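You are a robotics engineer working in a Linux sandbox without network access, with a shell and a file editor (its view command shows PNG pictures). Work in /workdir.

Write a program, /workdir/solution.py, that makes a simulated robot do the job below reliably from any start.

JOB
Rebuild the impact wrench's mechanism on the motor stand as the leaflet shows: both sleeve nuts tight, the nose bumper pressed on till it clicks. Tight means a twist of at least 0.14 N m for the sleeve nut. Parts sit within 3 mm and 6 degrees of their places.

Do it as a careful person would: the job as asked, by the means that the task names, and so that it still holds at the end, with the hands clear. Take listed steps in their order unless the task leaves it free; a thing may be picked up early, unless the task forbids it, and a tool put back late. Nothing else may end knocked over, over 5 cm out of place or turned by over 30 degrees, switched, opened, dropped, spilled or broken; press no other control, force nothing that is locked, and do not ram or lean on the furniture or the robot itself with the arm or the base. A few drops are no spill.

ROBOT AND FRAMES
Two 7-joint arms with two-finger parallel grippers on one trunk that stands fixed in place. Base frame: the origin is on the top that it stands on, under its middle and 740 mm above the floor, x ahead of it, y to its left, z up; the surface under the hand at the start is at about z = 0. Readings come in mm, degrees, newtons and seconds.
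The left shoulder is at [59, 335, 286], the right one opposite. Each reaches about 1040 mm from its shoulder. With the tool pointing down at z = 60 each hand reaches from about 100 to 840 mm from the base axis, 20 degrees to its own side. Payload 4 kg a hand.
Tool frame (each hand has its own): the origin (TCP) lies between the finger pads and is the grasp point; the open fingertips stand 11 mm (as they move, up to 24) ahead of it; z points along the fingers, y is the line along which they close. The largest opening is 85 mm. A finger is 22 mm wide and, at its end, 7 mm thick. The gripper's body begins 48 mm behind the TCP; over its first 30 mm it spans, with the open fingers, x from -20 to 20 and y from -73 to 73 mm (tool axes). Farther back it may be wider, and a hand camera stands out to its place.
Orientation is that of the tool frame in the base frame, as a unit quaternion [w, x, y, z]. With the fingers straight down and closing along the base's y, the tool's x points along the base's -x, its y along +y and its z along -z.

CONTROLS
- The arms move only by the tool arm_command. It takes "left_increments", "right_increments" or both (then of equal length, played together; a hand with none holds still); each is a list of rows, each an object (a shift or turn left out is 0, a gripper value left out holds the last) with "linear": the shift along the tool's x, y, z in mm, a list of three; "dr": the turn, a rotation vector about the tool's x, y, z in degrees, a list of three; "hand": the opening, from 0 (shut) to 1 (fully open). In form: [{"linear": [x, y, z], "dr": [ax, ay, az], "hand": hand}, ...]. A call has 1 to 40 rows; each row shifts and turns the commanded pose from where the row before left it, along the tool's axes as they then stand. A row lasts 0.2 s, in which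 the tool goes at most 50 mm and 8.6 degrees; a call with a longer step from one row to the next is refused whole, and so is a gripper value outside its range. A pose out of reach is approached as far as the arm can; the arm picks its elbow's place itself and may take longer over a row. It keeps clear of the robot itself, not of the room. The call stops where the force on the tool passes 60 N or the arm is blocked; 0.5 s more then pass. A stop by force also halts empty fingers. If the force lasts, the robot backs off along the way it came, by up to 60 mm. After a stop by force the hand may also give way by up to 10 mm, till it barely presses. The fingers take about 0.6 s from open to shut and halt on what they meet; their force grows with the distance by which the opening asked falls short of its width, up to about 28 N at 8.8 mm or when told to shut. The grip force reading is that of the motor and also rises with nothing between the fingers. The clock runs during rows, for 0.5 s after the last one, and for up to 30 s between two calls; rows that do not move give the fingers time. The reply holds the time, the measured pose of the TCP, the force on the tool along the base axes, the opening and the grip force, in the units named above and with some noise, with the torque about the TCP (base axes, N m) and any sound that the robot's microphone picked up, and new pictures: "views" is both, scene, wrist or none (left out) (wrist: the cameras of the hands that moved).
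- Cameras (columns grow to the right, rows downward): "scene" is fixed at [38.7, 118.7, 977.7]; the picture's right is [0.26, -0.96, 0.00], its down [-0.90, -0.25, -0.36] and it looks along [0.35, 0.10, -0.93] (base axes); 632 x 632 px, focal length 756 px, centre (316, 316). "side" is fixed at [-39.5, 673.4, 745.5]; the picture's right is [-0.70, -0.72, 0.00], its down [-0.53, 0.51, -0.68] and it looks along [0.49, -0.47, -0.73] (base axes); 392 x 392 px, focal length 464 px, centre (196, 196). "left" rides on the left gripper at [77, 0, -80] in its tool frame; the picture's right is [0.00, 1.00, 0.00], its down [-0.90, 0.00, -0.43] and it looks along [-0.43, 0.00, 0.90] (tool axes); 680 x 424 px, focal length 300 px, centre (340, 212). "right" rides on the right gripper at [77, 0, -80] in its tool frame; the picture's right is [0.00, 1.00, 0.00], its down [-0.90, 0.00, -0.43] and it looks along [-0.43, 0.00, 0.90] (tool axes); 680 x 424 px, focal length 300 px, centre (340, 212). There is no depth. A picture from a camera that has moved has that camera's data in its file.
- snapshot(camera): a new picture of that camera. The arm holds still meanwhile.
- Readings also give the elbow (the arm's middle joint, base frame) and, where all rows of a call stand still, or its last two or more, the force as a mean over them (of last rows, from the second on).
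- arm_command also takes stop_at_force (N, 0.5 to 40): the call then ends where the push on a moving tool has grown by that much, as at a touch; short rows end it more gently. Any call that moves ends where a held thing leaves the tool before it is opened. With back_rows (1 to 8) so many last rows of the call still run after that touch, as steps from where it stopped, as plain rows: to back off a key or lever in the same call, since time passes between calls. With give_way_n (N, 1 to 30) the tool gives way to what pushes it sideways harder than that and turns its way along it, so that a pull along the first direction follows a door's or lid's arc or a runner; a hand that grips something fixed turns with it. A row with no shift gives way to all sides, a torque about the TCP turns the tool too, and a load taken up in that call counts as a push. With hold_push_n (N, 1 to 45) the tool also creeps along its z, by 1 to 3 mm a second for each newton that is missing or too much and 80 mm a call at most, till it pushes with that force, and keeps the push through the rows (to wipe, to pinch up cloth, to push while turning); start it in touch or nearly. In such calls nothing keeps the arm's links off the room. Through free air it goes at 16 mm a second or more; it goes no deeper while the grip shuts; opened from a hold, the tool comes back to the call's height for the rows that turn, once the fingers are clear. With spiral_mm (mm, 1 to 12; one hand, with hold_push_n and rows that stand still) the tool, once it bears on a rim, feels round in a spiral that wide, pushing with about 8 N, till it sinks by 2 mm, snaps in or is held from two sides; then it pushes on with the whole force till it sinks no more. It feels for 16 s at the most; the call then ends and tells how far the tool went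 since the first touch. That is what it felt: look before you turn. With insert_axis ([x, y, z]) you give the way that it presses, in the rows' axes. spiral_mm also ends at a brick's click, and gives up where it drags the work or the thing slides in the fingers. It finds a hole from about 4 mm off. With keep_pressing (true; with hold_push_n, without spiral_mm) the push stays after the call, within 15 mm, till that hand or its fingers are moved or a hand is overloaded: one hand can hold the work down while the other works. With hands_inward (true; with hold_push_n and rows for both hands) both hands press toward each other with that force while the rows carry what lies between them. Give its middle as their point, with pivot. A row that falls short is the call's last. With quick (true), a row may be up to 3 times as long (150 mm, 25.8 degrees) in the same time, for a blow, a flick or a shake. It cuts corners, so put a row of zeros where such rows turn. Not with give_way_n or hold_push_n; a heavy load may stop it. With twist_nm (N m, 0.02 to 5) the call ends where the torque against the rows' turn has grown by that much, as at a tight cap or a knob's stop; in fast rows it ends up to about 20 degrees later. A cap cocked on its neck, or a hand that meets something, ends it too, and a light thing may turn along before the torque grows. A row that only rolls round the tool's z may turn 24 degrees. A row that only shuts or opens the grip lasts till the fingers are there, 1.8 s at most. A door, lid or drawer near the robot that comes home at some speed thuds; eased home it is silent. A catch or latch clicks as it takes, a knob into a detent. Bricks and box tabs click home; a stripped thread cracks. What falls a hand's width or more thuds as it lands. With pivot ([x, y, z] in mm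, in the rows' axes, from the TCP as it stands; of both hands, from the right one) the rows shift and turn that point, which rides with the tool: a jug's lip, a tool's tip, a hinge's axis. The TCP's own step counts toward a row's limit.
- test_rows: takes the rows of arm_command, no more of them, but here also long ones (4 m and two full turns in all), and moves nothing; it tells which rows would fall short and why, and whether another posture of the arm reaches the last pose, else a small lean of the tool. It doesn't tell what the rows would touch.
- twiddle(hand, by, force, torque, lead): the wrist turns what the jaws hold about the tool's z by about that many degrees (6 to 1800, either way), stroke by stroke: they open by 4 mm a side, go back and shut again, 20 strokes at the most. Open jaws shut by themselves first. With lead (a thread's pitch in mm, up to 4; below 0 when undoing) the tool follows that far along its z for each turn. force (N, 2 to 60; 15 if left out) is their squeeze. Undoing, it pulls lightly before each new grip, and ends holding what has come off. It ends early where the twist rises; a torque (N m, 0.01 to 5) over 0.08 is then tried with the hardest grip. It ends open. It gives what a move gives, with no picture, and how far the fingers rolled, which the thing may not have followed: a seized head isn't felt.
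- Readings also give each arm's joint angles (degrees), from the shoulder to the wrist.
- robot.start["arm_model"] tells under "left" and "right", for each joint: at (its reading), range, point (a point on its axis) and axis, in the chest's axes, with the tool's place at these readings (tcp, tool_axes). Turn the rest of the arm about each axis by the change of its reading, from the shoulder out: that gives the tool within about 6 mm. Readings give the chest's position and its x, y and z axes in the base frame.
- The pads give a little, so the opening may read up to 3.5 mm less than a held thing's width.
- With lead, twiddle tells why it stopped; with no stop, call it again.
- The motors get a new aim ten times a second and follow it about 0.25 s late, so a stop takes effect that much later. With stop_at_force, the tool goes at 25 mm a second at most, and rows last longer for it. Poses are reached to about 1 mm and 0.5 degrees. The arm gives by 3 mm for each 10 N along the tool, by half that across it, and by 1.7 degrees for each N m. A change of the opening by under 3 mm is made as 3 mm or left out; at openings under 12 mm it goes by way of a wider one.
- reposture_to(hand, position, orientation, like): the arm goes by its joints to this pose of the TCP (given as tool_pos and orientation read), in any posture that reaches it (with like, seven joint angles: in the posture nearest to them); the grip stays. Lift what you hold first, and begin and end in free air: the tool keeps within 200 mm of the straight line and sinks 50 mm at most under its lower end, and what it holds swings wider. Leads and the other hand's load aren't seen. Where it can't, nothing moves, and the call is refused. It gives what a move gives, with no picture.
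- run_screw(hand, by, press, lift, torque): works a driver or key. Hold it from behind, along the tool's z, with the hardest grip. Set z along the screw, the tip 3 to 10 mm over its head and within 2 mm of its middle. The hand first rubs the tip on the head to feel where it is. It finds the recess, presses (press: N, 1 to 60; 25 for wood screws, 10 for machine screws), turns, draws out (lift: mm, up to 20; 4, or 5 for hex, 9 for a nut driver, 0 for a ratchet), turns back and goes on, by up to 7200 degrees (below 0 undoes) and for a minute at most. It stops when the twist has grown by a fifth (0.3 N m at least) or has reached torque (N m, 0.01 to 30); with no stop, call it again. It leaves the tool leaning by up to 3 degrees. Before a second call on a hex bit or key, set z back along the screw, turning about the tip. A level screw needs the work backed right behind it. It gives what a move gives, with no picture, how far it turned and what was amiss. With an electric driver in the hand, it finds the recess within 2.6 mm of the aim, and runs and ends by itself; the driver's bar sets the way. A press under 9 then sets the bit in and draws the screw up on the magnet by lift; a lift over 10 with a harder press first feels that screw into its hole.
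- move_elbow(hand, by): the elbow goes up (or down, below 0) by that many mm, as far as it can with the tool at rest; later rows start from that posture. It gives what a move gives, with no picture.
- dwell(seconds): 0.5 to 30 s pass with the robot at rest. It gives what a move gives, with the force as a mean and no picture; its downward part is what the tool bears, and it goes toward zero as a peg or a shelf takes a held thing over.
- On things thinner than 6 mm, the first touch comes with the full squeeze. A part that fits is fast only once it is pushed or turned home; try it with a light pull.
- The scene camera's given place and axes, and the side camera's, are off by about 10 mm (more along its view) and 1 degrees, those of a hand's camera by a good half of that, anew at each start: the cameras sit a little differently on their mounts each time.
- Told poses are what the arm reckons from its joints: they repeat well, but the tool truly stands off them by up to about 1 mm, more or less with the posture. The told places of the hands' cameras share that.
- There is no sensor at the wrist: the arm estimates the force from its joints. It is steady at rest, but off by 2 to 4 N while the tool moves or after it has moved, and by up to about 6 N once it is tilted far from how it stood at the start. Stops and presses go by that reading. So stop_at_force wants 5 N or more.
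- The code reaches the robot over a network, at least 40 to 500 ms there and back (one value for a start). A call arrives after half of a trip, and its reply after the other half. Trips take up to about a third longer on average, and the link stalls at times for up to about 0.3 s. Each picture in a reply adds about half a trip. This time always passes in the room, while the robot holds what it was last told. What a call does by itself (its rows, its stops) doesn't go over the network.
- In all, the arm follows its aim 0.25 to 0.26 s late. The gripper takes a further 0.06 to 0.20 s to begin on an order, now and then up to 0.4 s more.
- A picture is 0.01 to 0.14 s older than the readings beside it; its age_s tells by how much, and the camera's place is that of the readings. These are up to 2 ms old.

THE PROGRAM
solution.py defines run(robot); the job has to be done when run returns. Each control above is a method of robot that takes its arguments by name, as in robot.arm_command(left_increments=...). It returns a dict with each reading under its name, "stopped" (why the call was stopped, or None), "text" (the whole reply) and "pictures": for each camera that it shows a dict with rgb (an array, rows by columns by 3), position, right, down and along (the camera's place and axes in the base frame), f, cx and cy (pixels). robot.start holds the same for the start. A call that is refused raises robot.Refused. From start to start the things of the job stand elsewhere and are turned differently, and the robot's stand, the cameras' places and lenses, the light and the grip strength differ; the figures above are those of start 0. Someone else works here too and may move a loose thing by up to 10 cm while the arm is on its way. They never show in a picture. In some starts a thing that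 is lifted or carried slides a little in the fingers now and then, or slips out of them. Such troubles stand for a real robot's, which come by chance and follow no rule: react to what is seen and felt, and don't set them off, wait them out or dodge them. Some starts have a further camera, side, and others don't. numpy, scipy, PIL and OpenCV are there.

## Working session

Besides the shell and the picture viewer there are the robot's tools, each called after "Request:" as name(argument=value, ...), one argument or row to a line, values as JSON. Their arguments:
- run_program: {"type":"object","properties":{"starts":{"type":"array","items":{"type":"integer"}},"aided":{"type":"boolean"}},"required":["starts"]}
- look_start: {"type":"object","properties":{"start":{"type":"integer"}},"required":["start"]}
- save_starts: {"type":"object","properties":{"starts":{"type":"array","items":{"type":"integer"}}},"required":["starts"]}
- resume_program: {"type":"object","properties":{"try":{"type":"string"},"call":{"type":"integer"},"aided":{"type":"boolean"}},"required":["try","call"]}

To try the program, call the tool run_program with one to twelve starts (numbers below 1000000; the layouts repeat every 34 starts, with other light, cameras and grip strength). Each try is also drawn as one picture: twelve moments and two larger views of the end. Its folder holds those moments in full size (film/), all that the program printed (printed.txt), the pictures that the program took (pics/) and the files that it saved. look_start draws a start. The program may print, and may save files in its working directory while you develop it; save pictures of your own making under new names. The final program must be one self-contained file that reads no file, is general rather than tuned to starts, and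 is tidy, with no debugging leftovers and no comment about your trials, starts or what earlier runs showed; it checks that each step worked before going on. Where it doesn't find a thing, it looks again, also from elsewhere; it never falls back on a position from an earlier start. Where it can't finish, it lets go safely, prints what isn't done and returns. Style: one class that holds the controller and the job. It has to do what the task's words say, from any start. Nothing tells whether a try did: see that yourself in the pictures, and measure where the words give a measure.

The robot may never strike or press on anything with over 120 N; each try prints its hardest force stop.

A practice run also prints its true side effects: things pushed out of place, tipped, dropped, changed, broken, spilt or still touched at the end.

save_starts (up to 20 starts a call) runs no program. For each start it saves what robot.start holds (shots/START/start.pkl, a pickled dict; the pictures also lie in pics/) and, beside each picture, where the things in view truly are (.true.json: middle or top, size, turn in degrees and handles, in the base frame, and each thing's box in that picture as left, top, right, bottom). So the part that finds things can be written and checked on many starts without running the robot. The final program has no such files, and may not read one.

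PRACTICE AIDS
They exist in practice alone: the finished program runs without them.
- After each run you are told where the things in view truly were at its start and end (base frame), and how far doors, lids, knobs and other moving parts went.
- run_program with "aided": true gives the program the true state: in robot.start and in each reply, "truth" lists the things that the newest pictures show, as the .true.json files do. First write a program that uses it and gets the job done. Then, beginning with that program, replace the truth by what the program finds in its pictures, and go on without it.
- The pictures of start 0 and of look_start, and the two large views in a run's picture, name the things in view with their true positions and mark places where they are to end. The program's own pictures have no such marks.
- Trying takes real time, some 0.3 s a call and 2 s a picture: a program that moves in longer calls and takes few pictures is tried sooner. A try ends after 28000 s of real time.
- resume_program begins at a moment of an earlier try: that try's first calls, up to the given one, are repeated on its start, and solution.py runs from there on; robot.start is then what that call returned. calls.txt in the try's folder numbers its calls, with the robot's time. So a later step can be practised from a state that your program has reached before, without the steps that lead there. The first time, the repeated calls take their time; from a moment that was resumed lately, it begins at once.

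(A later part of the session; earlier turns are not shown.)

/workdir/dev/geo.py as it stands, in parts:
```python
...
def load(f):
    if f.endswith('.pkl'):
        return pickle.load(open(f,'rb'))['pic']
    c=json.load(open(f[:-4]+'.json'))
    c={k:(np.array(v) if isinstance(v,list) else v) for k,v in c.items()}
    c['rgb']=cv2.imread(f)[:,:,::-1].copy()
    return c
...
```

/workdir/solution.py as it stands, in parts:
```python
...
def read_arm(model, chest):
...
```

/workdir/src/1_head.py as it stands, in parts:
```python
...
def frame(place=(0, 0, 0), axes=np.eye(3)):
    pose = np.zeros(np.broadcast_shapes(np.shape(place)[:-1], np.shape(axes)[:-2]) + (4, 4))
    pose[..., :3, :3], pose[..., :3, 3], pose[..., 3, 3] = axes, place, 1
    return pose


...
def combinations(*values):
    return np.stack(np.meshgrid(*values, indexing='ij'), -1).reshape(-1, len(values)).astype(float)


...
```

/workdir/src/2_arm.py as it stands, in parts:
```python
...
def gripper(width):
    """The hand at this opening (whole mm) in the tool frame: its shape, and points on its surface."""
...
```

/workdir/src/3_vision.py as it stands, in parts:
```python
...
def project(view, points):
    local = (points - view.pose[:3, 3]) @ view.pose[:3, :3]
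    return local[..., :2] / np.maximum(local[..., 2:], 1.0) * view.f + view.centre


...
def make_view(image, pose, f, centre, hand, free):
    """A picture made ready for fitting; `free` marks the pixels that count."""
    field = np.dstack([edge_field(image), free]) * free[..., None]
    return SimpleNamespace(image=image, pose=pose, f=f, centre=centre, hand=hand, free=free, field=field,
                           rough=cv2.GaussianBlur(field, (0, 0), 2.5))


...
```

View /workdir/pics/m.png

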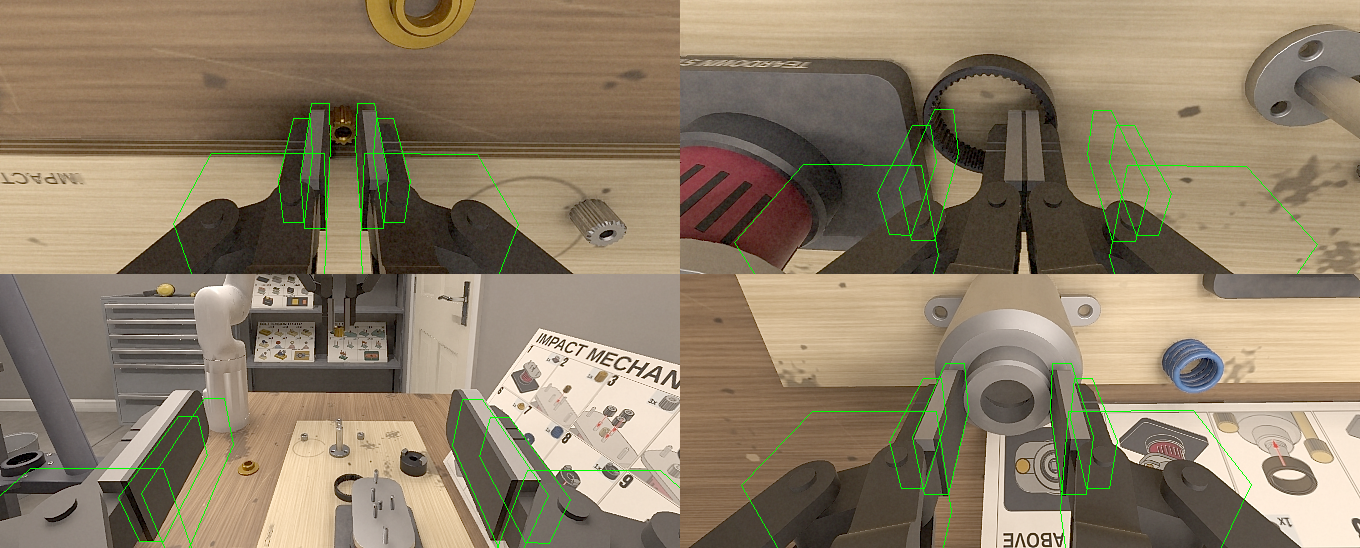

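```bash
cd /workdir; cat > src/4_job.py <<'E'


# ---------------------------------------------------------------- the job

class Mechanic:
    """Works both arms, one at a time, keeps track of the bench and carries out the leaflet's steps."""

    def __init__(self, robot):
        self.robot, self.reading = robot, robot.start
        chest = np.array(robot.start['chest position'])
        self.arms = {hand: read_arm(robot.start['arm_model'][hand], chest) for hand in SIDE}
        self.errors = {hand: (np.eye(4), np.eye(4)) for hand in SIDE}
        self.hand, self.opening = 'left', OPEN
        self.board = self.stand = self.held = None
        self.fixtures, self.loose, self.built = [], [], []

    # ---- readings and pictures

    def call(self, control, **arguments):
        """Gives an order, and tells why it was stopped, if it was."""
        self.reading = getattr(self.robot, control)(**arguments)
        trace(self, control, arguments)  #D
        return self.reading['stopped']

    def sensed(self, name):
        return np.array(self.reading[f'{self.hand}_{name}'])

    def tool(self):
        axes = Rotation.from_quat(np.roll(self.sensed('orientation'), -1)).as_matrix()
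        return self.errors[self.hand][1] @ frame(self.sensed('tool_pos'), axes)

    def camera(self):
        """The hand camera's pose in the tool frame."""
        return CAMERA @ self.errors[self.hand][0]

    def look(self):
        """A view from the hand's camera, with the fingers masked."""
        picture = self.robot.snapshot(camera=self.hand)['pictures'][self.hand]
        mount, offset = self.errors[self.hand]
        axes = Rotation.from_matrix(np.c_[picture['right'], picture['down'], picture['along']]).as_matrix()
        lens = SimpleNamespace(pose=self.camera(), f=picture['f'], centre=np.array([picture['cx'], picture['cy']]) - 0.5)
        free = np.zeros(picture['rgb'].shape[:2], np.float32)
        free[3:-3, 3:-3] = 1
        for b in gripper(round(float(self.sensed('width'))))[0].blocks:
            corners = combinations([-0.5, 0.5], [-0.5, 0.5], [0, 1]) * [b.length, b.width, b.high - b.low] + [b.x, b.y, b.low]
            cv2.fillConvexPoly(free, cv2.convexHull(np.int32(project(lens, corners))), 0)
        free = cv2.erode(free, np.ones((5, 5) if self.board is not None else (61, 61)), borderValue=1) if self.board is not None else free  #D
        return make_view(np.float32(picture['rgb']) / 255, offset @ frame(picture['position'], axes) @ mount,
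                         lens.f, lens.centre, self.hand, free)
E
cat > build.py <<'E'
import sys,glob,re
dev=len(sys.argv)<2 or sys.argv[1]!='final'
text=''.join(open(f).read() for f in sorted(glob.glob('/workdir/src/[1-9]_*.py')))
if dev: text+='\n\n'+open('/workdir/src/dev_tail.py').read()
else: text=''.join(l for l in text.splitlines(True) if not l.rstrip().endswith('#D'))
compile(text,'solution.py','exec')
open('/workdir/solution.py','w').write(text)
print('dev' if dev else 'final',text.count('\n'),'lines')
E
cat runs/007_start9/log.txt | cut -c1-230 | head -40; cat runs/007_start9/calls.txt | head -8; python3 - <<'E'
import pickle
s=pickle.load(open('/workdir/shots/9/start.pkl','rb')); print(s['text'][:1500])
E
```

```text
move left [350. 250. 330.] err [ 0.2 -0.7  0.1] [ 0.11 -0.34  0.  ] None t 1.2 j [-36.1, 0.4, -51.0, 102.0, 0.5, 77.5, 164.9] F [0.2, -1.0, -0.4] w 85.1
move right [ 350. -330.  330.] err [0.3 0.7 0.3] [0.26 0.02 0.23] None t 3.9 j [-6.4, -2.1, -5.8, 104.2, -0.4, 77.9, 135.8] F [1.6, -0.3, -1.4] w 85.1
move right [ 330. -330.  330.] err [-0.4  0.   0. ] [ 0.   -0.16 -0.32] None t 5.7 j [-8.3, -5.1, -7.2, 107.0, -0.6, 78.0, 91.0] F [1.0, 0.1, -0.9] w 85.1
move right [ 330.  -276.4  305.6] err [ 0.1  -0.16  0.13] [-0.23  0.03  0.18] None t 9.2 j [-51.9, 54.2, -13.1, 121.3, -47.6, 100.7, 168.6] F [2.5, 2.3, 1.3] w 85.1
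   grip 10.1 [350.6, 249.6, 330.0] [-0.001, 0.0, 1.0, 0.0] F [0.3, -0.8, -1.0] T [0.15, 0.25, -0.06] w 85.1 0.1 None
move left [213. 126. 230.] err [-1.   0.6  0.1] [0.11 0.   0.  ] None t 12.1 j [-32.2, -0.9, -82.0, 122.2, -1.0, 58.0, 130.8] F [-0.6, -1.8, -0.4] w 85.1
move left [239.3 126.   62.3] err [ 0.66 -0.2   0.51] [ 0.1  -0.07 -0.13] None t 15.0 j [2.3, 41.9, -51.3, 126.1, 32.4, 40.6, 104.3] F [0.8, -0.4, 0.3] w 85.1
move left [225.4 126.   67.4] err [ 0.38  0.   -0.69] [-0.23  0.    0.  ] None t 17.1 j [22.6, 27.7, -36.2, 137.8, 41.0, 24.5, 86.2] F [-0.5, 0.3, 0.1] w 85.1
move left [213. 126.  72.] err [ 0.5 -0.2 -0.3] [ 0.23  0.   -0.11] None t 18.8 j [24.0, 26.5, -37.4, 138.5, 39.6, 25.3, 84.8] F [0.3, -1.0, -1.9] w 24.8
move left [213.  126.   31.8] err [ 0.1   0.1  -0.06] [-0.23  0.    0.  ] None t 20.2 j [36.1, 31.9, -21.9, 141.3, 52.9, 14.1, 73.1] F [-0.2, -1.3, 1.1] w 24.8
   grip 21.5 [213.0, 126.1, 32.1] [0.0, 0.0, 1.0, -0.002] F [0.3, -0.8, 1.0] T [0.14, 0.08, -0.21] w 12.0 23.5 None
move left [213. 126. 290.] err [-0.8 -0.7 -0.4] [ 0.11 -0.23  0.46] None t 24.2 j [-14.0, -9.4, -56.7, 113.9, -8.1, 71.4, 139.9] F [-0.8, -1.5, -1.0] w 12.0
move left [330.    0.  315.8] err [ 0.1  -0.3   0.14] [ 0.16 -0.   -0.49] None t 27.5 j [19.5, 22.4, -45.9, 84.1, 16.1, 80.3, 24.5] F [-0.5, -0.2, 1.2] w 12.0
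move right [330.  -50.3 263.7] err [  -0.5  -210.51   40.74] [-0.81 -0.38  0.7 ] stopped in row 2 (right hand): the arm was blocked (upper arm on something outside); the commanded pose is now the measured one t 29.3 j [-49.6, 53.7
move left [330.   36.  333.2] err [ 0.   -0.51  0.38] [-0.02  0.    0.18] None t 31.8 j [-58.5, 21.6, -83.8, 123.3, -46.8, 41.2, 102.0] F [-1.6, -2.0, -1.3] w 12.0
move left [330.   10.  315.8] err [0.   0.5  0.24] [-0.14  0.08  0.02] None t 34.8 j [11.3, 24.4, -57.4, 85.7, 20.6, 81.0, 80.4] F [0.6, 0.7, 0.0] w 12.0
move right [ 330.  -276.4  305.6] err [-1.4   5.34 -0.37] [-0.64 -0.46  0.86] stopped in row 1 (right hand): the arm was blocked (upper arm on something outside); the commanded pose is now the measured one t 37.0 j [-50.1, 53.7, -
move left [213. 126. 290.] err [-0.6  0.2 -0.7] [-0.11 -0.23  0.  ] None t 39.1 j [-18.3, -10.8, -58.9, 114.1, -9.6, 71.6, 142.9] F [0.9, -1.6, -0.5] w 12.0
move left [213.  126.   51.8] err [-1.7   0.7   0.54] [0.23 0.11 0.  ] None t 41.1 j [29.0, 29.3, -31.7, 140.0, 46.4, 20.9, 78.2] F [-1.3, -1.2, 0.2] w 12.0
move left [213.  126.   32.3] err [ 0.5  -1.2   0.24] [-0.34  0.    0.  ] None t 42.4 j [35.2, 32.0, -23.3, 141.0, 53.5, 14.9, 72.2] F [-0.8, 0.5, 1.3] w 12.0
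   grip 43.4 [213.4, 124.9, 32.6] [0.0, 0.0, 1.0, -0.002] F [-0.7, 0.5, 1.3] T [-0.04, -0.04, -0.07] w 23.2 0.1 None
move left [213. 126. 230.] err [ 0.8 -0.7 -0.7] [-0.11  0.11  0.11] None t 45.4 j [-15.8, 0.2, -66.9, 122.2, 0.0, 57.7, 128.8] F [0.3, 0.0, -1.4] w 23.2
   grip 46.8 [213.7, 125.3, 229.3] [-0.002, 0.0, 1.0, -0.001] F [0.2, 0.1, -1.4] T [-0.04, 0.11, -0.31] w 84.8 0.0 None
move left [375. 243. 230.] err [0.  0.1 1.8] [ 0.34  0.   -0.11] None t 49.3 j [-28.0, 13.6, -51.9, 111.8, 12.6, 60.4, 150.7] F [0.9, -1.5, 0.4] w 84.8
move left [401.3 243.   74.3] err [0.46 0.2  0.01] [-0.11 -0.18  0.01] None t 51.5 j [-14.9, 43.1, -40.1, 107.4, 25.8, 55.1, 141.8] F [-0.2, -0.3, 1.4] w 84.8
move left [387.4 243.   79.4] err [-0.23  0.4  -0.29] [-0.23  0.23  0.  ] None t 52.8 j [-13.0, 32.1, -37.3, 123.5, 33.6, 34.9, 131.5] F [-0.2, -0.8, -1.1] w 84.8
move left [375. 243.  84.] err [0.1 0.2 0. ] [ 0.34 -0.23  0.  ] None t 54.5 j [-12.5, 30.1, -37.6, 125.6, 33.6, 34.3, 130.2] F [-0.7, -0.3, -0.2] w 29.1
move left [375.  243.   43.7] err [ 0.3  -0.8   0.08] [-0.34  0.23  0.  ] None t 56.3 j [-8.0, 35.4, -31.3, 127.4, 40.0, 27.2, 124.9] F [-0.5, -0.7, 0.2] w 29.1
move left [375.  243.   43.7] err [-0.2   0.1   0.28] [ 0.34 -0.11  0.  ] None t 57.1 j [-6.9, 35.1, -30.4, 127.7, 40.6, 27.0, 123.8] F [-0.3, -0.6, 0.5] w 29.1
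move left [375.  243.   43.7] err [-0.1   0.1   0.38] [ 0.34 -0.11  0.  ] None t 58.0 j [-6.9, 35.1, -30.4, 127.7, 40.6, 27.0, 123.8] F [-0.3, -0.7, 0.8] w 29.1
   grip 59.2 [374.8, 243.2, 44.0] [0.002, 0.0, 1.0, -0.002] F [0.5, -1.2, 0.4] T [-0.01, 0.13, -0.01] w 16.0 23.3 None
move left [375. 243. 290.] err [ 0.9 -1.  -1.3] [0.23 0.23 0.  ] None t 62.1 j [-31.8, 9.3, -54.0, 104.1, 8.2, 70.9, 155.4] F [0.0, -2.1, -0.3] w 16.0
move left [330.    0.  315.7] err [ 0.7  -0.1   0.08] [-0.24 -0.08  0.08] None t 65.3 j [22.7, 20.8, -40.0, 84.4, 13.4, 79.5, 26.6] F [0.2, -1.0, 0.3] w 16.0
move right [330.  -50.3 263.7] err [  -0.5  -182.21   34.34] [-0.52 -0.7   0.95] stopped in row 3 (right hand): the arm was blocked; the commanded pose is now the measured one t 66.4 j [-50.5, 56.2, -18.9, 125.5, -50.7, 92.3, 170.
move left [330.   36.  333.2] err [-0.2  -0.28  0.41] [-0.23  0.    0.  ] None t 69.2 j [-52.0, 12.2, -68.4, 123.5, -57.4, 51.8, 112.9] F [-1.6, -2.3, -2.5] w 16.0
move left [330.   10.  315.7] err [ 0.1  -0.4  -0.32] [0.11 0.03 0.02] None t 72.3 j [13.5, 23.4, -53.7, 85.5, 19.0, 80.7, 81.9] F [0.2, -1.3, 0.6] w 15.7
move right [ 330.  -276.4  305.6] err [-2.8  43.64 -6.57] [-0.86 -0.97  2.07] stopped in row 1 (right hand): the arm was blocked (upper arm on something outside); the commanded pose is now the measured one t 74.4 j [-48.0, 55.1, -
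move left [375. 243. 290.] err [-0.2  0.5  0.3] [0.11 0.11 0.  ] None t 76.3 j [-42.1, 12.7, -68.1, 103.9, 12.5, 71.8, 150.6] F [-0.9, -1.3, -0.1] w 15.7
move left [375.  243.   63.7] err [ 0.2  -0.4  -1.12] [-0.23 -0.11  0.  ] None t 78.2 j [-15.1, 35.3, -41.5, 126.7, 43.9, 33.3, 120.4] F [-1.3, -0.9, -1.3] w 15.7
move left [375.  243.   44.2] err [ 0.2  -0.9   0.48] [-0.23 -0.11  0.  ] None t 79.5 j [-12.4, 37.3, -38.0, 127.4, 47.4, 30.2, 117.3] F [0.6, -1.5, 0.7] w 15.7
1 1.2 s arm_command
2 3.9 s arm_command
3 5.7 s arm_command
4 9.2 s arm_command
5 10.1 s arm_command
6 12.1 s arm_command
7 15.0 s arm_command
8 15.2 s snapshot
clock: 0.0
left_tool_pos: [469.8, 271.3, 275.6]
left_orientation: [-0.001, 0.0, 1.0, 0.0]
left_ft_force: [0.0, 0.0, 0.0]
left_wrist_torque: [0.0, 0.0, 0.0]
left_width: 85.1
left_gripper_force: 0.0
left_joint angles: [-25.0, 22.7, -47.0, 91.9, 17.1, 73.0, 155.2]
left_elbow: [199.9, 403.0, 675.9]
right_tool_pos: [361.0, -107.7, 379.0]
right_orientation: [0.0, 0.0, 1.0, -0.001]
right_ft_force: [0.0, 0.0, 0.0]
right_wrist_torque: [0.0, 0.0, 0.0]
right_width: 85.1
right_gripper_force: 0.0
right_joint angles: [15.5, 9.7, -25.4, 83.6, 4.2, 87.7, 139.2]
right_elbow: [127.0, -318.0, 701.0]
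chest position: [0.1, -0.1, 285.8]
chest axes: [[1.0, 0.0004, 0.0], [-0.0004, 1.0, 0.0], [0.0, 0.0, 1.0]]
```

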